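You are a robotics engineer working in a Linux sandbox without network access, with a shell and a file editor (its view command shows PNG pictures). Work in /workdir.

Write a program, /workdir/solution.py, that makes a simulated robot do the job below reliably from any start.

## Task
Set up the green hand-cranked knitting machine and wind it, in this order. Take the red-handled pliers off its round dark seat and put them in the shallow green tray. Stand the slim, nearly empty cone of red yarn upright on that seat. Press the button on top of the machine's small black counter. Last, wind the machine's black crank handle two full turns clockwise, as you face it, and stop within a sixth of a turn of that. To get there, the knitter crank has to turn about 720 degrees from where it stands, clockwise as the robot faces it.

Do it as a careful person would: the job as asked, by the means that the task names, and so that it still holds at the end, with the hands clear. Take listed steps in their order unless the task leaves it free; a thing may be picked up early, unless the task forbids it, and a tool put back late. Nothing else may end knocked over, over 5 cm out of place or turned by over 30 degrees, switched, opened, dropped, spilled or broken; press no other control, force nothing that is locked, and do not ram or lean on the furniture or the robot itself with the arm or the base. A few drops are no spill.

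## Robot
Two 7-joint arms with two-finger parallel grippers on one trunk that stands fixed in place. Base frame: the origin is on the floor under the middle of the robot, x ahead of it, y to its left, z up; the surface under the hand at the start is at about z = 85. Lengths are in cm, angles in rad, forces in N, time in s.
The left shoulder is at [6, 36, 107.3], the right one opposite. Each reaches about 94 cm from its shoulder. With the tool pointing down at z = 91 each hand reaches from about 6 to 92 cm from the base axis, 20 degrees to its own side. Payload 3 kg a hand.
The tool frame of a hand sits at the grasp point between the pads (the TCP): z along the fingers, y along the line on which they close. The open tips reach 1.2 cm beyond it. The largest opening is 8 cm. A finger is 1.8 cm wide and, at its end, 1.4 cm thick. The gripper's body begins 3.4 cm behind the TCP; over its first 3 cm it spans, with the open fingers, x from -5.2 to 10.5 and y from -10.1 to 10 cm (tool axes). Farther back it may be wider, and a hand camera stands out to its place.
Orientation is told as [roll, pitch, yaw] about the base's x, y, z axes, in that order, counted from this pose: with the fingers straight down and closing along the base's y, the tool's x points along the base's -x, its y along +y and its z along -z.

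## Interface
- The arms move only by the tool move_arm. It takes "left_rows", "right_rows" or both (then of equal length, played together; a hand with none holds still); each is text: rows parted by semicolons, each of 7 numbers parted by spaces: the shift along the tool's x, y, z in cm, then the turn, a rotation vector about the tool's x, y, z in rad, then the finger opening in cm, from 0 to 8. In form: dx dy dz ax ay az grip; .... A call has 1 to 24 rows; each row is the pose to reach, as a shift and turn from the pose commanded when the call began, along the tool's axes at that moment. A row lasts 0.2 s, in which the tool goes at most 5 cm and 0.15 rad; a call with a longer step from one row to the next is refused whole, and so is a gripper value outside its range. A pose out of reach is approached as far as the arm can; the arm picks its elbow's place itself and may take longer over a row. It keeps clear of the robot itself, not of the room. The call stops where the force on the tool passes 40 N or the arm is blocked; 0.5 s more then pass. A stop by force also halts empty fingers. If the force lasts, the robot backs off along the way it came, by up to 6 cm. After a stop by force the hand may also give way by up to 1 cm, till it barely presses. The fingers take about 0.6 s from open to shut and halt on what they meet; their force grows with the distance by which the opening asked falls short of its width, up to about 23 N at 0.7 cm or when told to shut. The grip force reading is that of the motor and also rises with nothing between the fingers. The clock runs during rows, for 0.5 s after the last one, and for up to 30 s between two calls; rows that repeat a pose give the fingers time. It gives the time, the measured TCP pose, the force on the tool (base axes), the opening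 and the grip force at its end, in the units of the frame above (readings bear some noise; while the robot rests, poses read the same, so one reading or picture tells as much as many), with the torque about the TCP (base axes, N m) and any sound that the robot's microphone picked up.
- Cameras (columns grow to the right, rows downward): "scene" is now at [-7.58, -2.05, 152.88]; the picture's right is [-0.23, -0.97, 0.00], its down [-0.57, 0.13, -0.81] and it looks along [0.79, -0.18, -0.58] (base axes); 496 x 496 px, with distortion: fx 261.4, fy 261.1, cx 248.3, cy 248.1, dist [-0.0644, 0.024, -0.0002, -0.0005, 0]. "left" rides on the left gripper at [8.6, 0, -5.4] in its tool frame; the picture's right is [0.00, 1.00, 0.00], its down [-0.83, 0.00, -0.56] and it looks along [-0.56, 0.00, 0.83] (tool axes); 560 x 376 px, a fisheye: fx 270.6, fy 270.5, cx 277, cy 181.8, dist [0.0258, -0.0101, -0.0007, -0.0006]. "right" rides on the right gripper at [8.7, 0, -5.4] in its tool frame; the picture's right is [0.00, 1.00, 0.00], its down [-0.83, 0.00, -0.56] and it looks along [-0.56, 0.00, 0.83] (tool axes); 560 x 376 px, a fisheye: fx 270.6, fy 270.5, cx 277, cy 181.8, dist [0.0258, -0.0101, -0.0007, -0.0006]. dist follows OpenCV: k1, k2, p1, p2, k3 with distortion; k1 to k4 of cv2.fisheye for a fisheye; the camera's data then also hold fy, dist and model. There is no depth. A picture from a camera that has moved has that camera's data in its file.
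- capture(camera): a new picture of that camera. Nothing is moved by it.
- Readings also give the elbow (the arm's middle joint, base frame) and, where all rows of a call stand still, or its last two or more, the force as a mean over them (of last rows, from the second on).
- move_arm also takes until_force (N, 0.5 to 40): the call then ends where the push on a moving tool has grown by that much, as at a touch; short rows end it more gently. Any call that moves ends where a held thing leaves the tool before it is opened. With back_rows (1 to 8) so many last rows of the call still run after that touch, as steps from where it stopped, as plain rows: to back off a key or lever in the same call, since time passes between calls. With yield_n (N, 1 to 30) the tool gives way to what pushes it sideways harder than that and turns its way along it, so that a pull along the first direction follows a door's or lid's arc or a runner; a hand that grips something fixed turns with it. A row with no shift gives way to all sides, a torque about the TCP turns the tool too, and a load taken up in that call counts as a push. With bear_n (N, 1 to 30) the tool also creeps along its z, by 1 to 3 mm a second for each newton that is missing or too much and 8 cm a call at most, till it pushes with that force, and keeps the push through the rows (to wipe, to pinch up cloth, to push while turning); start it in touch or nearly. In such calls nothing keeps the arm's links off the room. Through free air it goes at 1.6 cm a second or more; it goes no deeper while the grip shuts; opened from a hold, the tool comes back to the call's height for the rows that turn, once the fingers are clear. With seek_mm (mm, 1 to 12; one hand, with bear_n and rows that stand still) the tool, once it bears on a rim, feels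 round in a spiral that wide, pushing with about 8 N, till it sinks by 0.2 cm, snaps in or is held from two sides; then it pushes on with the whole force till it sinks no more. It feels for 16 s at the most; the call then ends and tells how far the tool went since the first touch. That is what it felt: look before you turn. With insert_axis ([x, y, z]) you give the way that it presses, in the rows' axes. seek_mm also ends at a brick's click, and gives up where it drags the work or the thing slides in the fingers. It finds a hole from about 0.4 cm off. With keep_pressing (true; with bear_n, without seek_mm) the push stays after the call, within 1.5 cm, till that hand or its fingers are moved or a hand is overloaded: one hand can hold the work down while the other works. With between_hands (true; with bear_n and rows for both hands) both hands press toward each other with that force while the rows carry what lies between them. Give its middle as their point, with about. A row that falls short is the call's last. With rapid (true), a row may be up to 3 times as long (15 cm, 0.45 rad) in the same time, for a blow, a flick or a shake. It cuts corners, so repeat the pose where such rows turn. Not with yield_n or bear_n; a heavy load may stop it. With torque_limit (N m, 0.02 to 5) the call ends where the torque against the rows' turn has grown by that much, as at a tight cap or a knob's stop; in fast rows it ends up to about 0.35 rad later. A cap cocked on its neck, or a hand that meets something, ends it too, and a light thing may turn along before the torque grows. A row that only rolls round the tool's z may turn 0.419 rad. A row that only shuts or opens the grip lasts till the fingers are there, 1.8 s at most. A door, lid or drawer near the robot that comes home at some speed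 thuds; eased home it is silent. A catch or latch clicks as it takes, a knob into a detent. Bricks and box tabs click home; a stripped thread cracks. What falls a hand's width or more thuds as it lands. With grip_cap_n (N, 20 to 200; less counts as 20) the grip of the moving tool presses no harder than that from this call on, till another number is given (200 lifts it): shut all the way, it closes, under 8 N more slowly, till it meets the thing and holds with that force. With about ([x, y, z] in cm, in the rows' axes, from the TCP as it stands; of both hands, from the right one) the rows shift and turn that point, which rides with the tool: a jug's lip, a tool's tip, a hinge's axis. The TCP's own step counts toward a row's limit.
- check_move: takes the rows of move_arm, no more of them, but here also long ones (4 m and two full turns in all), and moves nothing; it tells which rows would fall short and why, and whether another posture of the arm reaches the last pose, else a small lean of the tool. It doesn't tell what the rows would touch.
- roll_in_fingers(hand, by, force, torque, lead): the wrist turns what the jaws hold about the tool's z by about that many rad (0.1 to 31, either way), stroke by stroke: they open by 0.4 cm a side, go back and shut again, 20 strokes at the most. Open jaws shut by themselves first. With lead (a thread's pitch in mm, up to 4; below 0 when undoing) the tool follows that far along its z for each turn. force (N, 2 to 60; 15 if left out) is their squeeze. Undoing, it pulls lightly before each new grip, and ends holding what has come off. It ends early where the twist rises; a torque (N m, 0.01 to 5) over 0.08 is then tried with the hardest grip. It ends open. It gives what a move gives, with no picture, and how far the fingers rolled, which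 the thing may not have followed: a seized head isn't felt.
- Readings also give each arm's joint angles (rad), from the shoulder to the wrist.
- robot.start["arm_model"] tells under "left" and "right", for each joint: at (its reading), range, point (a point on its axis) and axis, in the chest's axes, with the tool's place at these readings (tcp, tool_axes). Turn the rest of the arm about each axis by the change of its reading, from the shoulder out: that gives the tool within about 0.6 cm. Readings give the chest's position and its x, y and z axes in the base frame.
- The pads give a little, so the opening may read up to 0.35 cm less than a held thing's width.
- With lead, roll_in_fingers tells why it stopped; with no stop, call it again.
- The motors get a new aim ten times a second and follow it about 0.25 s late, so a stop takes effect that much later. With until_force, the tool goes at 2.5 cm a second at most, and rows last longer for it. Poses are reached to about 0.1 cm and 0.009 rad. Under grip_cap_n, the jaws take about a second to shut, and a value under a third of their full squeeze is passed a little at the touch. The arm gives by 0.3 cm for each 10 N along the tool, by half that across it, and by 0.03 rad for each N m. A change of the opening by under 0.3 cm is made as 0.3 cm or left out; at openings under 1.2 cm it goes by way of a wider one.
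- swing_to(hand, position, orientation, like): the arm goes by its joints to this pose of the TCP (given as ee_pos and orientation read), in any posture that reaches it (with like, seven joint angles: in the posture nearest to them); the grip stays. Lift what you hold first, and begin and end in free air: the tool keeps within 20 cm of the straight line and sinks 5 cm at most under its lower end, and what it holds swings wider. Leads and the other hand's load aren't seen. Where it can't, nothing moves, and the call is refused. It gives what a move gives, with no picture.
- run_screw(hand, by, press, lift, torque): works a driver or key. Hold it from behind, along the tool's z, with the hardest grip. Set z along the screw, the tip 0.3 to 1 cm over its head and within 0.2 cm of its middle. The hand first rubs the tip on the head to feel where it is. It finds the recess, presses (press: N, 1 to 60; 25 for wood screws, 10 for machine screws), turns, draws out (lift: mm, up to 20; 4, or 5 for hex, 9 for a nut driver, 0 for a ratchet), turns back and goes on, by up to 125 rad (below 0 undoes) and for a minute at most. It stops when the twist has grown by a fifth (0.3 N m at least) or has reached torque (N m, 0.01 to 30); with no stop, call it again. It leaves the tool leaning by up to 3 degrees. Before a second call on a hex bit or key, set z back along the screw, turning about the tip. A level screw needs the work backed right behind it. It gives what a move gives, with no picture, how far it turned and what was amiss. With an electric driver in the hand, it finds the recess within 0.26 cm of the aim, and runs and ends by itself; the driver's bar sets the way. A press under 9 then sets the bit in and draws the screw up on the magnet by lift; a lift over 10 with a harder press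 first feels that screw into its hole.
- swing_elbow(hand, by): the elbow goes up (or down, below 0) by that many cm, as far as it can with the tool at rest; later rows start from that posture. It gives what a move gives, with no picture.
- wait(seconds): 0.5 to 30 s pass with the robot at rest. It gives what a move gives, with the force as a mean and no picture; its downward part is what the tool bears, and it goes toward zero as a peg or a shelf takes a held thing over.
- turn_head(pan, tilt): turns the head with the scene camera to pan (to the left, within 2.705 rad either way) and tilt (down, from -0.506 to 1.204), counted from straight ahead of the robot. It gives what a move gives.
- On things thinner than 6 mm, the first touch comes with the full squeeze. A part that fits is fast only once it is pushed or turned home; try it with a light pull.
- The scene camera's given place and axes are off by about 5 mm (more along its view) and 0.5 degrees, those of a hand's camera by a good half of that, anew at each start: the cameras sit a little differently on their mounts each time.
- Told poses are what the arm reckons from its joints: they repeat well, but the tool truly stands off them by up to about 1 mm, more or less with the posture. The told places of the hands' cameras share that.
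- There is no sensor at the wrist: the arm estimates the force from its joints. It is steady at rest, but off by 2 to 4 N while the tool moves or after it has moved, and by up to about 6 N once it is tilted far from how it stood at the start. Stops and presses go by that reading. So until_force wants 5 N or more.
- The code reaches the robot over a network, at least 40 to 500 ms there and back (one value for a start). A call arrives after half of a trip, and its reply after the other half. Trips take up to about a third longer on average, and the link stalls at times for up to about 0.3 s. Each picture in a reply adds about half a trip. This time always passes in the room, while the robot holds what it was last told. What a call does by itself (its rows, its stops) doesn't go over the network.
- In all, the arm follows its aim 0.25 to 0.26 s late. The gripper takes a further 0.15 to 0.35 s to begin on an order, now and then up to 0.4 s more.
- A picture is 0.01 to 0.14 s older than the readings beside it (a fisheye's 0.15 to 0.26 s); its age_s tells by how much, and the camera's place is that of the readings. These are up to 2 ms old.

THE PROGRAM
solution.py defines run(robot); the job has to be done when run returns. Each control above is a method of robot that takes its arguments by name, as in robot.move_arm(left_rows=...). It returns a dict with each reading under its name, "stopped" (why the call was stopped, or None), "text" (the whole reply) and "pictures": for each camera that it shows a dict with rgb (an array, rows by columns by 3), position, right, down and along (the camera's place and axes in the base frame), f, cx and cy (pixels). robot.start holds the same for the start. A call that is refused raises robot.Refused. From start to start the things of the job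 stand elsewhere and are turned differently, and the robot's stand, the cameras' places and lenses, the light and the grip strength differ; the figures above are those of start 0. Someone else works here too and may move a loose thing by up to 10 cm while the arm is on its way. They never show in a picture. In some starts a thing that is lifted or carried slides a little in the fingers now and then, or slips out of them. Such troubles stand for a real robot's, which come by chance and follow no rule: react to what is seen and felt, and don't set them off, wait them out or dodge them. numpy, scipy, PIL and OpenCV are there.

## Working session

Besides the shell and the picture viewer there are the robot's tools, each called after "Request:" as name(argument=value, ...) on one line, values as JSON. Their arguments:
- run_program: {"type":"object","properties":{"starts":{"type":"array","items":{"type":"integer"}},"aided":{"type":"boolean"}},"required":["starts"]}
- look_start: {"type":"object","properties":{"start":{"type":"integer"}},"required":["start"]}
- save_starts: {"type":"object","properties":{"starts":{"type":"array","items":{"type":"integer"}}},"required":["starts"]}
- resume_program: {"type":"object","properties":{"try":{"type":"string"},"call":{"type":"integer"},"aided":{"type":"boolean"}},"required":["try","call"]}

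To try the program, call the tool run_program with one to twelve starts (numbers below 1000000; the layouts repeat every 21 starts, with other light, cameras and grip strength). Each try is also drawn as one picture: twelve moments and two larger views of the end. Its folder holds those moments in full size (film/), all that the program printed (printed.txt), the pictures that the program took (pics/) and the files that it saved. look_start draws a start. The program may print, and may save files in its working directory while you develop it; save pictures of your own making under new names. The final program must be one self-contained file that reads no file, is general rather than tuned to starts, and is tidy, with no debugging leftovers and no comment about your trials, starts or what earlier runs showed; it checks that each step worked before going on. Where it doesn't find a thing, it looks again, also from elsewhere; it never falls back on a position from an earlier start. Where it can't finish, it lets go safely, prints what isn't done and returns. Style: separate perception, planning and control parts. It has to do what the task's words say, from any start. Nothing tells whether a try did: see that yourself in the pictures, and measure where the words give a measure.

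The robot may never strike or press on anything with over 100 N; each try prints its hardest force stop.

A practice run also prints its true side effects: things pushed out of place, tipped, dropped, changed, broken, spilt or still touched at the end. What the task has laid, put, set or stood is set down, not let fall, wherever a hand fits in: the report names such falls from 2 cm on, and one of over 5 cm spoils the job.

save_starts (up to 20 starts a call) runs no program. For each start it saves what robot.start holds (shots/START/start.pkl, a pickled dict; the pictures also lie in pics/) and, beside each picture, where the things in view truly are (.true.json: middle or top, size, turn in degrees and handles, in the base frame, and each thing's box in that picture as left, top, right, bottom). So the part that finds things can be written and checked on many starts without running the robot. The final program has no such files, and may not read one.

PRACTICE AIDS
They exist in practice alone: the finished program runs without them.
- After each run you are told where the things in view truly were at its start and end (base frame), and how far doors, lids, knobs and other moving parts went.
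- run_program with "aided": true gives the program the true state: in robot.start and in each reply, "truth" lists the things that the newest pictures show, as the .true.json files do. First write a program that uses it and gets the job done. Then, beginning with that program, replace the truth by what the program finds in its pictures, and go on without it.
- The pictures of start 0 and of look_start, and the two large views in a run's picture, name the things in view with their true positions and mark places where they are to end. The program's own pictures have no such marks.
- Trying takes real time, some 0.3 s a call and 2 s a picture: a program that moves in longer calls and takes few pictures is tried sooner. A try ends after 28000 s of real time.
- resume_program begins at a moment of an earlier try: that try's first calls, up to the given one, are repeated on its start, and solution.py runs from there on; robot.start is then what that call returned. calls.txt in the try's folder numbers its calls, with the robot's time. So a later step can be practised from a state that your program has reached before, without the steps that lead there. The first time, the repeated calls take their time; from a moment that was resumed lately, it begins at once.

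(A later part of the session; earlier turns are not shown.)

```bash
cd /workdir && cat src/e_job.py
```

```text
# =============================================================================
# The job
# =============================================================================

class Lookout:
    """Keeps the scene up to date, and moves head and hands to where they can see."""
    HEAD_AIMS = ((0.0, 0.72), (0.5, 0.72), (-0.5, 0.72), (0.0, 0.5), (0.0, 0.95))
    # Places in the machine's axes from which the hands' cameras cover the bench.
    SEARCH_SPOTS = ((-5, 0, 2), (-32, 22, 0), (-32, -8, 0), (-32, -38, 0), (0, 24, 0))

    def __init__(self, body, mover, scene):
        self.body, self.mover, self.scene = body, mover, scene
        self.forget_pliers()

    def forget_pliers(self):
        """The pliers may have moved: earlier pictures of them no longer count."""
        self.sightings, self.pliers_known = [], False

    def spot(self, name, view):
        """Look for the tray, cone or pliers in a picture; note its pose and tell whether that is now known."""
        scene = self.scene
        if name == "pliers":
            return self.spot_pliers(view)
        if name == "tray":
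            pose = scene.tray and find_tray(view, scene.tray) or find_tray(view)
        else:
            pose = find_cone(view, scene.machine, scene.cone)
        if pose:
            setattr(scene, name, pose)
        return pose is not None

    def spot_pliers(self, view):
        """Where the pliers may be propped up on something, it takes pictures from two places to know them."""
        scene = self.scene
        found = self.pliers_known and track_pliers(view, scene.pliers, scene.spread, scene.cone)
        if not found:
            found = find_pliers(view, scene.machine, scene.tray, scene.cone, scene.pliers)
            if found is None:
                return False
            others = [other for other in self.sightings if other.agrees(found)]
            self.sightings = others + [found] * (view.tool is not None)
            self.pliers_known = view.tool is not None and surely_level(view, found, scene.machine, scene.tray)
            others = sorted((other for other in others if other.parallax(found) > 0.2), key=found.parallax)
            if others and view.tool is not None and not self.pliers_known:
                found = fit_leaning_pliers([found, *others[-2:]], scene.machine, scene.tray)
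                self.pliers_known = found.convinces(0.52)
        scene.pliers, scene.spread = found.pose, found.spread
        return self.pliers_known

    def overviews(self):
        for pan, tilt in self.HEAD_AIMS:
            yield self.body.look_round(pan, tilt)

    def close_views(self, point, count=3, distance=28):
        """Pictures of a point by the hands' cameras, each from another place."""
        options = [(cost, hand, posture) for hand in HANDS
                   for cost, posture in self.mover.planner(hand).viewpoints(point, distance)]
        visited = []
        for _, hand, posture in sorted(options, key=lambda option: option[0]):
            eye = self.body.arms[hand].tool(posture)(CAMERA_PLACE)
            if len(visited) < count and all(np.linalg.norm(eye - place) > 8 for place in visited):
                visited.append(eye)
                if self.mover.go(hand, posture):
                    yield self.body.look(hand)

    def survey(self):
        """Find everything that the job needs, first from the head, then the machine from close by."""
        scene = self.scene
        for view in self.overviews():
            scene.machine = scene.machine or find_machine(view)
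            if scene.machine and all([getattr(scene, name) or self.spot(name, view) for name in ("cone", "tray")]):
                scene.crank = find_crank(view, scene.machine) or 0.0
                break
        if scene.machine is None:
            raise Unfinished("the knitting machine is not to be seen")
        self.search("cone")
        self.search("tray")
        for view in self.close_views(scene.machine((-3, -3, 2)), 4):
            if self.refine_machine(view):
                self.spot("pliers", view)
                break
        else:
            raise Unfinished("the machine's seat cannot be made out from close by")
        if not self.pliers_known:
            self.search("pliers")

    def refine_machine(self, view):
        scene = self.scene
        machine = refine_machine(view, scene.machine, cone_cover(scene.cone) + pliers_cover(scene.pliers))
        scene.machine = machine or scene.machine
        return machine is not None

    def tray_unmoved(self, view):
        """Whether a picture, even of a part of the tray only, agrees with its noted pose."""
        noted = self.scene.tray
        tray = find_tray(view, noted)
        return tray is not None and tray.distance(noted) < 2.0 and tray.angle(noted) < 0.12

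    def inspect(self, name):
        """Look from close by at the place where a thing was last."""
        pose = getattr(self.scene, name)
        point, distance = (pose(8 * Z), 30) if name == "cone" else (pose.p + 2 * Z, 28)
        return any(self.spot(name, view) for view in self.close_views(point, 3, distance))

    def search(self, name):
        """Find a thing: where it was last, then from the head, then all over the bench."""
        if getattr(self.scene, name) and self.inspect(name):
            return
        for hand in HANDS:
            self.mover.park(hand)
        sweep = (view for spot in self.SEARCH_SPOTS for view in self.close_views(self.scene.machine(spot), 1, 36))
        for view in itertools.chain(self.overviews(), sweep):
            before = getattr(self.scene, name)
            self.spot(name, view)
            if getattr(self.scene, name) is not before and self.inspect(name):
                return
        raise Unfinished(f"the {name} cannot be found")

    def crank(self, view, near):
        """Note the crank's angle, in the turn that is nearest to a given one; tell whether it was seen."""
        angle = find_crank(view, self.scene.machine)
        if angle is not None:
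            self.scene.crank = near + wrap(angle - near)
        return angle is not None


class Job:
    """The steps of the job. Each one checks its outcome, tries again, and raises Unfinished at last."""
    ATTEMPTS = 20
    WINDING = 4 * np.pi
    EMPTY = 0.6  # shut fingers that read less than this hold nothing

    def __init__(self, robot):
        self.scene, self.body = Scene(), Body(robot)
        self.mover = Mover(self.body, self.scene)
        self.lookout = Lookout(self.body, self.mover, self.scene)
        self.fallen = False  # whether the thing being moved was last let fall, not set down
        self.unsteady = 0    # goes in a row at which it has offered no steady grip

    def steps(self):
        return [("look over the bench", self.prepare),
                ("put the pliers in the tray", lambda: self.bring(PLIERS)),
                ("stand the cone on the seat", lambda: self.bring(CONE)),
                ("press the counter's button", self.press_button),
                ("wind the crank two turns", self.wind),
                ("check that everything is still in place", self.check)]

    def prepare(self):
        self.mover.fold_arms()
        self.lookout.survey()

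    # ---- pliers and cone

    def bring(self, cargo):
        """Set a thing down in its place, and see that it is there. One that falls into place is set down anew."""
        self.fallen, self.unsteady = False, 0
        for attempt in range(self.ATTEMPTS):
            plan = self.plan_for(cargo, attempt)
            if plan is None:
                self.scene.snags = ()
            landed = plan is not None and self.handle(cargo, *plan)
            self.review(cargo, plan and plan[0], landed)
            if cargo.arrived(self.scene) and not (self.fallen and plan and attempt < self.ATTEMPTS - 1):
                return
        raise Unfinished(f"the {cargo.name} could not be put in place")

    def plan_for(self, cargo, attempt):
        """How to carry a thing to its place; where it offers no steady grip, it is first shifted elsewhere."""
        plan = self.mover.best_plan(lambda planner: planner.transfer(cargo), attempt)
        steady = plan is not None and not plan[2].sag
        if cargo.arrived(self.scene):
            return plan if steady else None
        self.unsteady = 0 if steady else self.unsteady + 1
        if plan is None or (not steady and cargo.better_shifted(self.scene, self.unsteady)):
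            plan = self.mover.best_plan(lambda planner: planner.shift(cargo), attempt) or plan
        return plan or self.mover.best_plan(lambda planner: planner.transfer(cargo, spare=-0.4), attempt)

    def review(self, cargo, hand, landed):
        """See where a thing is after a go at it; where that is not as expected, look more closely."""
        lookout, scene = self.lookout, self.scene
        view = hand and self.body.look(hand)
        seen = view and lookout.spot(cargo.name, view) and landed == cargo.arrived(scene)
        if cargo is PLIERS and scene.pliers.distance(scene.tray) < 24:
            if not (seen and landed and lookout.tray_unmoved(view)):
                lookout.search("tray")
        if not seen:
            lookout.search(cargo.name)

    def handle(self, cargo, hand, posture, grip, way=None):
        """Take a thing and carry it, or shift it along a given way; tells whether it was set down in its place."""
        body, landed = self.body, False
        body.set_fingers(hand, OPEN)
        if not self.mover.go(hand, posture):
            return False
        if self.grasp(hand, cargo, grip):
            if way or self.holds(hand, grip):
                if way:
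                    self.tow(hand, [body.tool(hand) * pose for pose in way])
                else:
                    landed, grip = self.carry(hand, cargo, grip)
                self.fallen = body.held_width(hand) < self.EMPTY
                rest = self.resting_under(hand, grip) * grip.hold
                if not (landed or self.fallen) and body.tool(hand).p[2] > rest.p[2] + 1:
                    body.lower(hand, rest)
            setattr(self.scene, cargo.name, self.resting_under(hand, grip))
        self.let_go(hand, cargo, grip)
        return landed and not self.fallen

    def grasp(self, hand, cargo, grip):
        """Come at a thing in stages, looking at each, and shut the fingers; False if it is not as planned."""
        body = self.body
        tool = getattr(self.scene, cargo.name) * grip.reach
        for stage in range(2):
            body.reach(hand, cargo.stations(tool)[stage])
            view = body.look(hand)
            if stage and cargo is PLIERS and not view.shows(self.scene.pliers(PLIERS.HANDLES)):
                break
            if not self.lookout.spot(cargo.name, view):
                return False
            expected, tool = tool, getattr(self.scene, cargo.name) * grip.reach
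            if tool.distance(expected) > 2.0 or tool.angle(expected) > 0.2:
                return False
        self.lookout.forget_pliers()
        body.set_fingers(hand, grip.opening)
        near = tool.backed(1.0)
        body.follow(hand, line(body.tool(hand), near, 0.5) + line(near, tool, 0.2), until_force=7)
        if body.tool(hand).distance(tool) > cargo.leeway:
            if cargo is PLIERS:
                tips = np.array([(0, side * (grip.opening / 2 + 0.7), FINGER_REACH + 0.4, 0.4) for side in (1, -1)])
                self.scene.snags += (along([body.tool(hand)], tips)[0],)
            return False
        self.scene.snags = ()
        if grip.rakes:
            return True
        body.close_on(hand, grip.width)
        return body.held_width(hand) > self.EMPTY

    def holds(self, hand, grip):
        width = self.body.held_width(hand)
        return width > self.EMPTY and abs(width - grip.width) < 1.2

    def tow(self, hand, path):
        """Take a pinched thing along a path; go on if it only rolls onto its narrow side between the fingers."""
        body = self.body
        width = body.gap(hand)
        if not body.follow(hand, path) and self.EMPTY < body.held_width(hand) < width - 0.5:
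            body.follow(hand, path[np.argmin([pose.distance(body.tool(hand)) for pose in path]):])

    def carry(self, hand, cargo, grip):
        """Take what the hand holds to its place and set it down; gives whether it got there, and the grip."""
        body = self.body
        for attempt in range(6):
            planner = self.mover.planner(hand, attempt)
            legs = planner.delivery(cargo, grip, body.tool(hand))
            if legs is None:
                if not self.hoist(hand, cargo, grip, planner):
                    break
            elif cargo is PLIERS:
                if not (body.follow(hand, legs[0]) and body.follow(hand, legs[1]) and self.holds(hand, grip)):
                    break
                if self.land_pliers(hand, grip, legs[2][-1]):
                    return True, grip
                if not (self.holds(hand, grip) and self.sight_tray(hand)):
                    break
            else:
                across, grip = self.convey_cone(hand, grip, *legs[:2])
                if not self.holds(hand, grip):
                    break
                if across:
                    body.lower(hand, legs[2][-1])
                    return True, grip
        return False, grip

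    def land_pliers(self, hand, grip, tool):
        """Lower the pliers into the tray, if that is where it was; tells whether they got down to its floor."""
        if not self.lookout.tray_unmoved(self.body.look(hand)):
            return False
        self.body.lower(hand, tool)
        return self.body.tool(hand).p[2] < tool.p[2] + 1.3 + grip.sag / 2

    def sight_tray(self, hand):
        """Find the tray anew from higher up, with the pliers in hand; tells whether it was seen."""
        for height in (17, 25):
            self.mover.rise(hand, max(BENCH_Z + height - self.body.tool(hand).p[2], 0))
            if self.lookout.spot("tray", self.body.look(hand)):
                return True
        return any(self.lookout.spot("tray", view) for view in self.lookout.overviews())

    def convey_cone(self, hand, grip, up, across):
        """Carry the cone in short stretches, for as long as it stays put between the fingers.

        Gives whether it went all the way, and the grip as it is now.
        """
        body = self.body
        width = body.held_width(hand)
        for stretch in [up] + [across[i:i + 4] for i in range(0, len(across), 4)]:
            went = body.follow(hand, stretch)
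            if body.held_width(hand) < self.EMPTY:
                return False, grip
            view = body.look(hand)
            assumed = view.tool * grip.hold.inverse()
            cone = find_held_cone(view, assumed) or assumed.backed((width - view.gap) / CONE_TAPER)
            if not went or cone.distance(assumed) > 1.2:
                return False, replace(grip, hold=cone.inverse() * view.tool)
        return True, grip

    def hoist(self, hand, cargo, grip, planner):
        """Swing a thing to over its place, where the arm cannot go there on a level path."""
        landings = planner.landings(cargo, grip, self.body.tool(hand))
        if not landings:
            return False
        self.mover.rise(hand, 10)
        return (self.holds(hand, grip) and self.mover.travel(hand, landings[0][2], grip.load, (cargo.name,))
                and self.holds(hand, grip))

    def resting_under(self, hand, grip):
        """The pose that the thing in hand has once it is lowered straight onto what is under it."""
        pose = self.body.tool(hand) * grip.hold.inverse()
        spheres = carried(grip.shape, pose.p, pose.R)
        level = surface_under(pose.p, self.scene.machine, self.scene.tray)
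        return pose.moved((level - (spheres[:, 2] - spheres[:, 3]).min()) * Z)

    def let_go(self, hand, cargo, grip):
        """Open and withdraw; fingers that have lost the thing withdraw first, so as not to stir it."""
        body = self.body
        if body.opening[hand] == 0 and body.gap(hand) > self.EMPTY:
            body.set_fingers(hand, grip.release)
        way_out = cargo.approach(body.tool(hand))[-2::-1]
        if self.mover.planner(hand).room(cargo.name).clearance(along(way_out, HAND_SPHERES)).min() > 0:
            body.follow(hand, way_out)
        else:
            self.mover.rise(hand, 10)
        body.set_fingers(hand, OPEN)

    # ---- button

    def press_button(self):
        body, planned = self.body, self.scene.machine(BUTTON)
        for attempt in range(4):
            plan = self.mover.best_plan(lambda planner: planner.press(planned), attempt)
            if plan is None:
                continue
            hand, posture, tool = plan
            body.set_fingers(hand, OPEN)
            if not self.mover.go(hand, posture):
                continue
            body.reach(hand, tool.moved(9 * Z))
            button = find_button(body.look(hand), self.scene.machine)
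            if button is not None:
                tool = tool.moved((button - planned) / 2)
            body.set_fingers(hand, 0.0)
            body.reach(hand, tool.moved(0.6 * Z), 1.5, until_force=8)
            clicked = body.push_down(hand, 1.8, 30)
            body.reach(hand, tool.moved(9 * Z))
            if clicked:
                return
        raise Unfinished("the button did not click")

    # ---- crank

    def wind(self):
        body, scene, goal = self.body, self.scene, None
        for attempt in range(self.ATTEMPTS):
            remaining = self.WINDING if goal is None else goal - scene.crank
            for span in remaining / np.array([1, 2, 4]):
                if plan := self.mover.best_plan(lambda planner: planner.winding(scene.crank, span), attempt):
                    break
            else:
                continue
            hand, posture, fork = plan
            body.set_fingers(hand, Fork.GAP)
            if not self.mover.go(hand, posture):
                continue
            expected = scene.crank
            body.reach(hand, fork.waiting(expected))
            if not self.lookout.crank(body.look(hand), expected):
                continue
            if goal is None:
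                goal = scene.crank + self.WINDING
            if abs(scene.crank - expected) < 0.3:
                self.turn_crank(hand, fork, goal if span == remaining else scene.crank + span)
            if goal - scene.crank < 0.35:
                return
        raise Unfinished("the crank could not be wound all the way")

    def turn_crank(self, hand, fork, stop):
        """Wind toward an angle, stroke by stroke, for as long as the handle is seen to come along."""
        body, scene = self.body, self.scene
        if body.follow(hand, fork.entry(scene.crank), until_force=8):
            for start, end in fork.strokes(scene.crank, stop):
                if body.follow(hand, fork.reset(body.tool(hand), start, end)):
                    body.follow(hand, fork.stroke(start, end))
                scene.crank = (start + end) / 2
                if not self.lookout.crank(body.look(hand), scene.crank) or abs(scene.crank - end) > 0.3:
                    break
        body.follow(hand, fork.exit(body.tool(hand)))
        self.lookout.crank(body.look(hand), scene.crank)

    # ---- the end

    def check(self):
        """Look the bench over once more, and put back what has left its place."""
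        for cargo in (PLIERS, CONE):
            self.clear_hands()
            put = getattr(self.scene, cargo.name)
            view = self.body.look_round(bearing(put.p), 0.72)
            self.lookout.spot(cargo.name, view)
            if getattr(self.scene, cargo.name).distance(put) > 4:
                self.lookout.search(cargo.name)
                if not cargo.arrived(self.scene):
                    self.bring(cargo)

    def clear_hands(self):
        """Set down whatever a hand still holds, and park both arms."""
        body = self.body
        for hand in HANDS:
            if body.opening[hand] == 0 and body.gap(hand) > self.EMPTY:
                tool = body.tool(hand)
                body.lower(hand, tool.moved((BENCH_Z + 2 - tool.p[2]) * Z))
                body.set_fingers(hand, OPEN)
                self.mover.rise(hand, 12)
            self.mover.park(hand)


def run(robot):
    job = Job(robot)
    steps = job.steps()
    for number, (_, step) in enumerate(steps):
        try:
            step()
        except (Unfinished, robot.Refused) as reason:
            print(f"Stopped: {reason}. Not done: " + "; ".join(name for name, _ in steps[number:]) + ".")
            break
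    if job.scene.machine is not None:
        job.clear_hands()
```

```bash
cd /workdir && sed -n 1,470p src/c_plan.py
```

```text
# =============================================================================
# Planning: arm kinematics, clearances, and the moves of each step
# =============================================================================

@dataclass
class Scene:
    """What is known of the bench."""
    machine: Pose = None
    tray: Pose = None
    cone: Pose = None
    pliers: Pose = None
    spread: float = 0.0  # of the pliers' handles
    crank: float = 0.0
    snags: tuple = ()    # spheres where the fingers have met something unforeseen


UPPER_ARM, FOREARM, WRIST = np.array([(8.25, 0, 31.6), (-8.25, 0, 38.4), (-8.8, 0, 20.7)])
PARKED = np.array([-0.55, -0.7, 0.0, 2.2, 0.0, 1.64, 0.0])
JOINT_COST = np.array([1.0, 1.0, 0.8, 0.7, 0.6, 0.5, 0.25])
WORK_SPACE = np.array([(6.0, -92.0, 60.0), (130.0, 92.0, 175.0)])  # that the hands do not leave
CAMERA_PLACE = np.array([8.6, 0.0, -5.4])
FINGER_REACH, OPEN = 1.2, 8.0

# Spheres that cover the arm, by link and in its axes, and the gripper, in the tool's axes.
LINK_SPHERES = {
    2: np.vstack([beads((0, 0, 10), (0, 0, 22), 2, 7.0), beads((8.25, -5, 31.6), (8.25, 5, 31.6), 2, 7.0)]),
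    3: beads((-8.25, 0, 9), (-8.25, 0, 21), 3, 6.8),
    4: np.vstack([beads((0, y, -11), (0, y, 0), 3, 5.0) for y in (-7.5, 7.5)] + [(0, 0, 0, 6.0)]),
}
HAND_SPHERES = np.vstack(
    [beads((x, -9.2, -4.3), (x, 9.2, -4.3), 9, 0.9) for x in (-1.2, 1.2)]
    + [beads((0, -8, z), (0, 8, z), 6, 2.4) for z in (-6.0, -9.5)]
    + [beads((0, -6.5, -12.3), (0, 6.5, -12.3), 2, 2.6), beads((0, 0, -13), (0, 0, -25), 4, 5.0),
       beads((-4.8, -1.1, -4.9), (-4.8, 1.1, -4.9), 3, 0.6), (-4.0, 0, -6.8, 1.8),
       (9.0, 0, -6.4, 2.1), (5.5, 0, -8.0, 1.6)])


def finger_spheres(gap):
    shape = [(x, y, 0.85, 0.35) for x in (-0.55, 0.55) for y in (0.35, 1.05)]
    shape += [(0, 0.9, -0.6, 0.9), (0, 1.5, -2.4, 1.1)]
    return np.array([(x, side * (gap / 2 + y), z, r) for x, y, z, r in shape for side in (-1, 1)])


def carried(spheres, places, axes):
    """Spheres given in a moving frame, at each of its places and axes."""
    centres = places[..., None, :] + spheres[:, :3] @ np.swapaxes(axes, -1, -2)
    return np.concatenate([centres, np.broadcast_to(spheres[:, 3:], centres.shape[:-1] + (1,))], -1)


def along(path, spheres):
    return carried(spheres, np.array([pose.p for pose in path]), np.array([pose.R for pose in path]))


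def gap_between(these, those):
    return (cdist(these[:, :3], those[:, :3]) - these[:, 3:] - those[:, 3]).min()


def line(start, end, step=2.5, turn_step=0.11):
    """Evenly spaced poses after start, up to end."""
    twist = rotvec(start.R.T @ end.R)
    count = int(max(1, np.ceil(start.distance(end) / step), np.ceil(np.linalg.norm(twist) / turn_step)))
    return [Pose(start.p + t * (end.p - start.p), start.R @ rotation(t * twist))
            for t in np.arange(1, count + 1) / count]


class Arm:
    """Kinematics of one arm; joint angles may come as arrays of postures."""

    def __init__(self, hand, model, chest):
        self.hand, self.sign = hand, np.sign(model["axis"][0][2])
        self.shoulder = np.array(chest) + model["point"][0]
        self.low, self.high = np.array(model["range"]).T

    def links(self, q):
        """Place and axes of each link; the last is the tool."""
        place, axes, links = np.broadcast_to(self.shoulder, q.shape[:-1] + (3,)), np.eye(3), []
        for joint, offset in enumerate((None, None, None, UPPER_ARM, FOREARM, None, WRIST)):
            if offset is not None:
                place = place + axes @ offset
            axes = axes @ (turn(1, q[..., joint]) if joint % 2 else turn(2, self.sign * q[..., joint]))
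            links.append((place, axes))
        return links

    def tool(self, q):
        return Pose(*self.links(q)[-1])

    def spheres(self, q, extra=None):
        """Spheres that cover the arm, and those given in the tool's axes."""
        links = self.links(q)
        parts = [carried(spheres, *links[i]) for i, spheres in LINK_SPHERES.items()]
        return np.concatenate(parts + ([] if extra is None else [carried(extra, *links[-1])]), -2)

    def slack(self, q):
        """How far the nearest joint is from its limit, or the elbow from being stretched."""
        return np.minimum(np.minimum(q - self.low, self.high - q).min(-1), q[..., 3] - 0.5)

    def postures(self, pose, spacing=0.06):
        """All postures that reach a pose, one set for each of a row of angles of the last joint."""
        q7 = np.arange(self.low[6], self.high[6], spacing)
        hand = pose.R @ turn(2, -self.sign * q7)
        reach = pose.p - hand @ WRIST - self.shoulder
        upper, fore = np.linalg.norm(UPPER_ARM), np.linalg.norm(FOREARM)
        bend = ((reach ** 2).sum(1) - upper ** 2 - fore ** 2) / (2 * upper * fore)
        q4 = np.arccos(UPPER_ARM @ FOREARM / upper / fore) + np.arccos(np.clip(bend, -1, 1))
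        in_fore, in_hand = turn(1, -q4) @ UPPER_ARM + FOREARM, np.einsum("nji,nj->ni", hand, reach)
        pitch = in_fore[:, 2] / np.hypot(in_hand[:, 0], in_hand[:, 2])
        found = []
        for wrist, flip in itertools.product((1, -1), repeat=2):
            q6 = wrist * np.arccos(np.clip(pitch, -1, 1)) - np.arctan2(in_hand[:, 0], in_hand[:, 2])
            roll = bearing(in_fore.T) - bearing(np.einsum("nij,nj->in", turn(1, q6), in_hand))
            m = hand @ turn(1, -q6) @ turn(2, -roll) @ turn(1, -q4)
            q = np.column_stack([self.sign * np.arctan2(flip * m[:, 1, 2], flip * m[:, 0, 2]),
                                 flip * np.arccos(np.clip(m[:, 2, 2], -1, 1)),
                                 self.sign * np.arctan2(flip * m[:, 2, 1], -flip * m[:, 2, 0]),
                                 q4, self.sign * roll, q6, q7])
            middle = (self.low + self.high) / 2
            q = wrap(q - middle) + middle
            found.append(q[(np.abs(bend) < 1) & (np.abs(pitch) < 1) & (self.slack(q) > 0.1)])
        return np.vstack(found)

    def follow(self, q, path):
        """The postures through which the arm goes along a path, and for which starts it keeps up."""
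        trail, good = [q], np.ones(len(q), bool)
        for pose in path:
            for _ in range(3):
                links = self.links(q)
                place, axes = links[-1]
                hinges = [m[..., 1] if i % 2 else self.sign * m[..., 2] for i, (_, m) in enumerate(links)]
                hinges, levers = np.stack(hinges, -1), np.stack([place - p for p, _ in links], -1)
                jacobian = np.concatenate([np.cross(hinges, levers, axis=1) / 100, hinges], 1)
                error = np.hstack([(pose.p - place) / 100, np.cross(axes, pose.R[None], axis=1).sum(-1) / 2])
                square = jacobian @ np.swapaxes(jacobian, 1, 2) + 1e-5 * np.eye(6)
                q = q + (np.swapaxes(jacobian, 1, 2) @ np.linalg.solve(square, error[..., None]))[..., 0]
            good &= (np.abs(error).max(1) < 0.003) & (self.slack(q) > 0.08) & (np.abs(q - trail[-1]).max(1) < 0.4)
            trail.append(q)
            if not good.any():
                break
        return np.array(trail), good


def aimed(heading, tilt, camera_over):
    """Tool axes tilted from straight down toward a heading, the fingers closing level."""
    return turn(2, heading) @ turn(1, -tilt) @ FINGERS_DOWN @ turn(2, np.pi * camera_over)


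def resting(axes, point, level, gap=OPEN):
    """The tool pose whose open fingertips stand about a point, just above a surface."""
    tips = carried(finger_spheres(gap), np.zeros(3), axes)
    x, y, _ = point - 0.7 * axes[:, 2]
    return Pose((x, y, level + 0.2 - (tips[:, 2] - tips[:, 3]).min()), axes)


@dataclass(frozen=True)
class Grip:
    """A way to take a thing. The poses are the tool's, in the thing's own axes."""
    reach: Pose        # where the open fingers go
    hold: Pose         # once they are shut, which may settle the thing between them
    opening: float     # to come with
    release: float     # opening that lets go
    width: float       # of what lies between the shut pads
    shape: np.ndarray  # spheres that cover the held thing, in its own axes
    sag: float = 0.0   # by which it may hang lower than that

    @property
    def rakes(self):
        """Whether the fingers come shut and only draw the thing along."""
        return self.opening == 0

    @property
    def stroke(self):
        """Spheres that cover the fingers on their way from open to shut, in the tool's axes."""
        return np.vstack([finger_spheres(gap) for gap in np.linspace(self.opening, self.width, 4)])

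    @property
    def load(self):
        """The held thing's spheres in the tool's axes."""
        return np.column_stack([self.hold.local(self.shape[:, :3]), self.shape[:, 3]])


class Cargo:
    """A thing to be carried."""
    name: str
    heights: tuple  # over the seat, at which it may be carried
    leeway: float   # by which the hand may stop short of a grip

    def stations(self, tool):
        """The poses at which the hand stops to look on its way to a grip, far ones first."""
        raise NotImplementedError

    def grips(self, scene):
        """(cost, grip) pairs for carrying it."""
        raise NotImplementedError

    def pinches(self, scene, shoulder):
        """(cost, grip) pairs that are good enough for shifting it."""
        raise NotImplementedError

    def pulls(self, scene):
        """Lengths by which it may be shifted."""
        raise NotImplementedError

    def propped(self, scene):
        """Whether it rests on something that it has to be lifted off."""
        return False

    def better_shifted(self, scene, goes):
        """Whether to shift it first, where for so many goes in a row it offers only grips in which it may sag."""
        return goes % 4 > 0

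    def righting(self, scene):
        """The turn to give it while it is shifted."""
        return np.eye(3)

    def hardship(self, pose, scene, shoulder, room):
        """How hard it is to take at a pose."""
        raise NotImplementedError

    def least_gain(self, scene):
        """By how much a shift has to lessen that to be worth it."""
        return 1.0

    def goals(self, scene, grip):
        """(cost, pose) pairs at which it is in its place."""
        raise NotImplementedError

    def arrived(self, scene):
        raise NotImplementedError

    def approach(self, tool, step=2.0):
        stops = [*self.stations(tool), tool]
        return stops[:1] + [pose for a, b in zip(stops, stops[1:]) for pose in line(a, b, step)]


class Pliers(Cargo):
    name, heights, leeway = "pliers", (3.0, 5.0, 9.0, 18.0), 0.6
    HANDLES = np.array([(x, side * y, z) for x, y, z, _ in PLIERS_HANDLE for side in (1, -1)])
    # Where they can be gripped, best first: cost, x, and the halves that lie between the pads.
    SITES = ((0.0, 0.2, (1, -1)), (2.0, -2.0, (1, -1)), (4.0, -4.0, (1, -1)),
             *((cost, x, (side,)) for cost, x in ((4.5, -1.0), (5.0, -3.0), (6.5, -5.5)) for side in (1, -1)))
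    # Where they can be pinched to shift them: cost, x, the most skew, the opening to come with.
    PINCHES = ((0.0, 4.8, 0.95, OPEN), (0.8, 5.8, 0.95, OPEN), (1.0, 5.4, 0.25, 4.6),
               (0.0, -0.3, 0.4, OPEN), (0.0, -4.5, 0.35, OPEN), (0.2, -6.5, 0.38, OPEN))
    # Propped up, they are best lifted by the jaws: that holds both halves however they roll in the fingers.
    PROPPED_PINCHES = ((0.0, 6.5, 0.3, OPEN), (1.0, 6.5, 0.2, 4.6), (6.0, -0.3, 0.2, OPEN), (6.0, -4.5, 0.2, OPEN))
    # What the fingers and the hand need beside them for the best grip.
    ELBOW_ROOM = np.array([(0, side * y, z, r) for y, z, r in ((4, 1.7, 0), (8.5, 8, 2.5)) for side in (1, -1)])
    # Points over the ground that they may cover once they are let go and settle.
    FOOTPRINT = np.array(list(itertools.product(np.linspace(-11, 11, 9), np.linspace(-6, 6, 5), [3.0], [0.0])))

    def stations(self, tool):
        return [tool.backed(way).moved(way * Z) for way in (6.0, 2.0)]

    def pulls(self, scene):
        return (22, 17, 13, 9) if self.propped(scene) else (7, 4)

    def propped(self, scene):
        return not is_level(scene.pliers)

    def better_shifted(self, scene, goes):
        """Propped pliers hardly are: pinched at one end, they may hook what they lie on with the other."""
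        return super().better_shifted(scene, goes) != self.propped(scene)

    @staticmethod
    def section(x, side, spread):
        """The sphere that covers one half at some place along it."""
        if x > PLIERS_HEAD[0][0]:
            radius = np.interp(x, *zip(*PLIERS_HEAD)) / 2
            y = -radius
        else:
            xs, ys, _, radii = np.array(PLIERS_HANDLE[::-1]).T
            y, radius = np.interp(x, xs, ys), np.interp(x, xs, radii)
        return np.array([*pliers_half(side, spread)((x, side * y, 0)), radius])

    def shape(self, spread):
        places = [*np.linspace(-8.05, 0.9, 10), *np.linspace(2.3, 8.2, 8)]
        return np.array([self.section(x, side, spread) for x in places for side in (1, -1)])

    def grips(self, scene):
        """From above, across both halves, which shuts the pliers, or across one handle."""
        pliers = scene.pliers
        unrolled = turn(2, pliers.yaw) @ turn(1, -np.arcsin(pliers.R[2, 0]))
        for site_cost, x, sides in self.SITES:
            shuts = len(sides) == 2
            spread = 0.0 if shuts else scene.spread
            lying, held = (np.array([self.section(x, side, s) for side in sides]) for s in (scene.spread, spread))
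            span, width = (np.ptp(spheres[:, 1]) + 2 * spheres[0, 3] for spheres in (lying, held))
            site, contacts, shape = held[:, :3].mean(0), pliers(lying[:, :3]), self.shape(spread)
            frame = Pose((*contacts.mean(0)[:2], contacts[:, 2].min()), unrolled) * Pose(-site)
            depths, sag = [PLIERS_RISE], 2.0 * (abs(x) > 1) if shuts else 6.0
            if self.propped(scene):
                depths, sag = (1.8, 1.3, 0.9, 0.5), min(4 + 2 * abs(x) + 2 * (not shuts), 12)
                if shuts:  # between the pads, leaning pliers tend to roll on edge
                    site_cost += 14 * max(abs(pliers.R[2, 1]) - 0.2, 0) + 0.8 * abs(x)
            openings = [opening for opening in (span + 3.2, span + 1.3) if opening < OPEN + 2]
            for depth, opening, pitch, roll, over in itertools.product(
                    depths, np.minimum(openings, OPEN), np.radians(np.arange(-36, 37, 6)),
                    np.radians([0, -4, 4]), (True, False)):
                hold = resting(turn(0, roll) @ aimed(0, pitch, over), site, -depth, opening)
                cost = 2.5 * abs(pitch) + 20 * abs(roll) + 0.8 * (opening < span + 2) + 1.5 * (depths[0] - depth) ** 2
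                yield site_cost + cost, Grip(pliers.inverse() * frame * hold, hold, opening,
                                             min(opening, width + 1.5), width, shape, sag)

    def pinches(self, scene, shoulder):
        """Also askew and far from their middle; the fingers turn the pliers as they shut."""
        pliers, shape, propped = scene.pliers, self.shape(0.0), self.propped(scene)
        for (site_cost, site, most_skew, opening), share, half_turn, pitch, roll, over in itertools.product(
                self.PROPPED_PINCHES if propped else self.PINCHES, (0, -0.5, 0.5, -0.65, 0.65, -0.8, 0.8, -1, 1),
                (0, np.pi), np.radians([0, 15, 25, 35, 42, 47, 51]), np.radians([0, -3, 3, -6, 6]), (True, False)):
            point, skew = pliers(site * X), share * most_skew
            if abs(wrap(pliers.yaw + skew + half_turn - bearing(point - shoulder))) < (1.3 if pitch else np.pi / 2):
                level = max(point[2] - PLIERS_RISE - 0.6 * propped, surface_under(point, scene.machine, scene.tray))
                axes = turn(2, pliers.yaw + skew + half_turn) @ turn(0, roll) @ aimed(0, pitch, over)
                pinch = resting(axes, point, level, opening)
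                pinched = Pose(point, turn(2, skew) @ pliers.R) * Pose(-site * X)
                _, y, _, radius = self.section(site, 1, 0.0)
                width, sag = 2 * (abs(y) + radius), 6.0 * (propped and site < PLIERS_HEAD[0][0])
                yield (site_cost + 1.5 * share ** 2 + pitch + 100 * roll ** 2,
                       Grip(pliers.inverse() * pinch, pinched.inverse() * pinch,
                            opening, min(opening, width + 1.5 if propped else 6.2), width, shape, sag))
        if not propped and np.hypot(*(pliers.p - shoulder)[:2]) > 82:
            yield from self.rakes(scene, shoulder)

    def rakes(self, scene, shoulder):
        """The shut fingertips hooked behind the nearer handle, for pliers that lie crosswise and barely in reach."""
        pliers, shape = scene.pliers, self.shape(scene.spread)
        side = np.sign(pliers.local(shoulder)[1])
        across = -side * pliers.R[:, 1]
        for site, bite, skew, pitch in itertools.product(
                (-2.0, -3.5, -5.0), (1.2, 0.9, 0.6, 0.3), (0, -0.2, 0.2, -0.4, 0.4), np.radians(np.arange(25, 56, 5))):
            *handle, radius = self.section(site, side, scene.spread)
            on_handle = Pose(pliers(handle) + 1.1 * abs(skew) * across, aimed(bearing(across) + skew, pitch, True))
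            rake = pliers.inverse() * on_handle * Pose((radius + 1.5, 0, bite - FINGER_REACH))
            yield 2.3 - 0.1 * site - bite + pitch / 2 + abs(skew), Grip(rake, rake, 0.0, 0.0, 0.0, shape)

    def righting(self, scene):
        """Level lengthwise, and rolled back as far as the hand may lean, so that they settle on the same face."""
        pliers = scene.pliers
        roll = np.arctan2(pliers.R[2, 1], pliers.R[2, 2])
        return turn(2, pliers.yaw) @ turn(0, roll - np.clip(roll, -0.35, 0.35)) @ pliers.R.T

    def hardship(self, pose, scene, shoulder, room):
        remoteness = max(np.hypot(*(pose.p - shoulder)[:2]) - 62, 0)
        askew = abs(wrap(2 * (bearing(pose.p - shoulder) - pose.yaw))) / 2
        balance = scene.machine.local(pose(X))[:2]
        astride_seat = max(2.5 - abs(np.hypot(*balance) - SEAT_RADIUS), 0)
        astride_plate = max(3.5 - abs(max(*(PLATE[0][:2] - balance), *(balance - PLATE[1][:2]))), 0)
        crowding = max(2 - room.clearance(carried(self.ELBOW_ROOM, pose.p, turn(2, pose.yaw))), 0)
        if self.propped(scene):
            ground = carried(self.FOOTPRINT, np.append(pose.p[:2], room.floor), turn(2, pose.yaw))
            crowding += 10 * np.maximum(3 - room.clearance(ground[:, None]), 0).mean()
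        return 0.3 * remoteness + 3 * askew * min(remoteness / 5, 1) + astride_seat + 1.5 * (astride_plate + crowding)

    def least_gain(self, scene):
        """Wide open, they gain enough from the pinch, which shuts them."""
        return -1.0 if scene.spread > 0.4 else 1.0

    def goals(self, scene, grip):
        """On the tray's floor; the more room round them, the cheaper."""
        tips = along([grip.hold], finger_spheres(grip.release))[0]
        height = TRAY_FLOOR + max(PLIERS_RISE, 0.2 - (tips[:, 2] - tips[:, 3]).min())
        for yaw, half_turn in itertools.product(np.radians([0, -18, 18, -27, 27]), (0, np.pi)):
            spheres = carried(grip.shape, np.zeros(3), turn(2, yaw + half_turn))
            low, high = (spheres[:, :2] - spheres[:, 3:]).min(0), (spheres[:, :2] + spheres[:, 3:]).max(0)
            spare = (TRAY_INNER - (high - low) / 2).min()
            if spare > 0.4:
                yield 4 * (1.3 - spare), scene.tray * Pose.flat(*(-(low + high) / 2), height, yaw + half_turn)

    def arrived(self, scene):
        """Within the tray's walls, under its rim, and with neither end caught up on a wall."""
        in_tray = scene.tray.local(scene.pliers(self.shape(scene.spread)[:, :3]))
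        return (np.abs(in_tray) < (*np.add(TRAY_INNER, 0.4), TRAY_RIM - 0.8)).all() and abs(scene.pliers.R[2, 0]) < 0.08


class Cone(Cargo):
    name, heights, leeway = "cone", (2.0, 4.0, 8.0, 14.0), 1.1
    # The tool's tilt from the cone's axis, and how far below the top it can grip at that tilt.
    SITES = ((1.45, 5.0), (1.3, 4.0), (1.1, 2.9), (0.85, 2.1), (1.66, 5.0))
    # Where it can be pinched to shift it: height, the tool's tilts, whether the camera is toward its top.
    PINCHES = ((0.1, (1.9, 2.1, 2.3, 2.5), True), (15.8, (0.45, 0.65, 0.85, 1.1, 1.45), False),
               (15.8, (1.1, 1.45, 1.75, 1.95), True))
    SHAPE = np.vstack([(0, 0, z, cone_radius(z) - 0.1) for z in (4, 6.5, 9, 11.5, 13.5)]
                      + [np.column_stack([rings([(z, r)], count=10), np.full(10, s)])
                         for z, r, s in ((0.8, 2.9, 0.8), (14.8, 1.8, 0.8), (16.9, 1.35, 0.5))])

    def stations(self, tool):
        sideways = np.hypot(*tool.R[:2, 2]) ** 2
        return [tool.backed(back).moved(up * sideways * Z) for back, up in ((10.0, 10.0), (6.5, 1.5))]

    def pulls(self, scene):
        return 11, 6

    @staticmethod
    def headings(cone):
        """The sides of the cone from which the hand may come; a fallen one has its upper side at zero."""
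        if upright(cone):
            return np.arange(0, 6.2, np.pi / 8)
        return 0, -0.12, 0.12, -0.25, 0.25, -0.4, 0.4, -0.55, 0.55, -0.9, 0.9

    def grips(self, scene):
        """On the upper yarn, as deep as the hand allows."""
        short, cameras, openings = (0.0, [True], [OPEN]) if upright(scene.cone) else (0.4, [True, False], [OPEN, 7.0])
        for (tilt, depth), heading, over, opening in itertools.product(
                self.SITES, self.headings(scene.cone), cameras, openings):
            tool = Pose((CONE_HEIGHT - depth) * Z, aimed(heading, tilt, over)).backed(short)
            yield (0.6 * (5 - depth) + 2 * max(tilt - 1.5, 0) + 3 * (not over),
                   Grip(tool, tool, opening, OPEN, 2 * cone_radius(CONE_HEIGHT - max(depth, 2.6)), self.SHAPE))

    def pinches(self, scene, shoulder):
        """At either end."""
        for height, tilts, over in self.PINCHES:
            for tilt, heading in itertools.product(tilts, self.headings(scene.cone)):
                tool = Pose(height * Z, aimed(heading, tilt, over))
                yield (abs(tool.R[0, 1]) + 0.5 * abs(tilt - np.pi / 2),
                       Grip(tool, tool, OPEN, OPEN, 2 * cone_radius(height), self.SHAPE))

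    def hardship(self, pose, scene, shoulder, room):
        site = pose((CONE_HEIGHT - 5) * Z)
        remoteness = max(np.hypot(*(site - shoulder)[:2]) - 62, 0)
        crowding = max(16 - room.clearance(np.array([(*site[:2], room.floor + h, 0) for h in (17, 25)])), 0)
        by_counter = max(10 - np.hypot(*(site - scene.machine(BUTTON))[:2]), 0)
        return 0.3 * remoteness + 0.6 * crowding + 0.6 * by_counter

    def goals(self, scene, grip):
        for yaw in np.arange(0, 6.2, np.pi / 12):
            yield 0.0, scene.machine * Pose.flat(0, 0, SEAT_TOP, yaw)

    def arrived(self, scene):
        return upright(scene.cone) and np.hypot(*scene.machine.local(scene.cone.p)[:2]) < 2.2


PLIERS, CONE = Pliers(), Cone()


class Room:
    """Everything that one arm has to keep clear of, as boxes, upright drums, rods and spheres."""

    def __init__(self, scene, other_arm, without=()):
        m = scene.machine
        self.floor = m.p[2]
        self.boxes = [(m, *PLATE), (m, *GEARBOX), (m, *BOARD), (m, *WINDER),
                      (m, np.array(COUNTER[0]) - 0.2, np.array(COUNTER[1]) + 0.2),
                      (m, (22, -80, 0), (60, 200, 10)),  # the bench's back rail
                      (m, (-45, NEIGHBOUR_Y + 4, 0), (60, 200, 26)), (m, (-18, NEIGHBOUR_Y, 0), (60, 200, 60))]
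        self.drums = [(m((*HEAD_AXIS, 0)), *drum) for drum in HEAD_DRUMS] + [(m.p, 0, SEAT_TOP, SEAT_RADIUS)]
        self.rods = [(m(a), m(b), 1.5) for a, b in zip(MAST, MAST[1:])] + [(*m(WINDER_CRANK), 2.8)]
        self.bodies = [other_arm, *scene.snags]
        if "button" not in without:
            self.drums.append((m(BUTTON * (1, 1, 0)), 0, BUTTON[2], 1.3))
        if "crank" not in without:
            root = m(handle_point(scene.crank, HANDLE_ROOT))
            self.rods += [(m(handle_point(scene.crank, HANDLE_END + 1)), root, 2.0),
                          (root, m((HANDLE_ROOT, *CRANK_AXIS)), 2.0)]
        if scene.tray is not None:
            (a, b), (c, d) = np.array(TRAY_INNER) - 0.1, np.array(TRAY_OUTER) + 0.2
            self.boxes += [(scene.tray, (*low, 0), (*high, TRAY_RIM)) for low, high in
                           (((a, -d), (c, d)), ((-c, -d), (-a, d)), ((-c, b), (c, d)), ((-c, -d), (c, -b)))]
        for name, shape in (("pliers", PLIERS.shape(scene.spread)), ("cone", CONE.SHAPE)):
            if (pose := getattr(scene, name)) and name not in without:
                self.bodies.append(carried(shape, pose.p, pose.R))

    def clearance(self, spheres):
        """The smallest gap between each set of spheres and the room."""
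        shape, points = spheres.shape[:-1], spheres[..., :3].reshape(-1, 3)
        gap = points[:, 2] - self.floor

        def outside(*excess):
            return np.sqrt(sum(np.maximum(e, 0) ** 2 for e in excess)) + np.minimum(np.maximum.reduce(excess), 0)

        for pose, low, high in self.boxes:
            local = pose.local(points)
```

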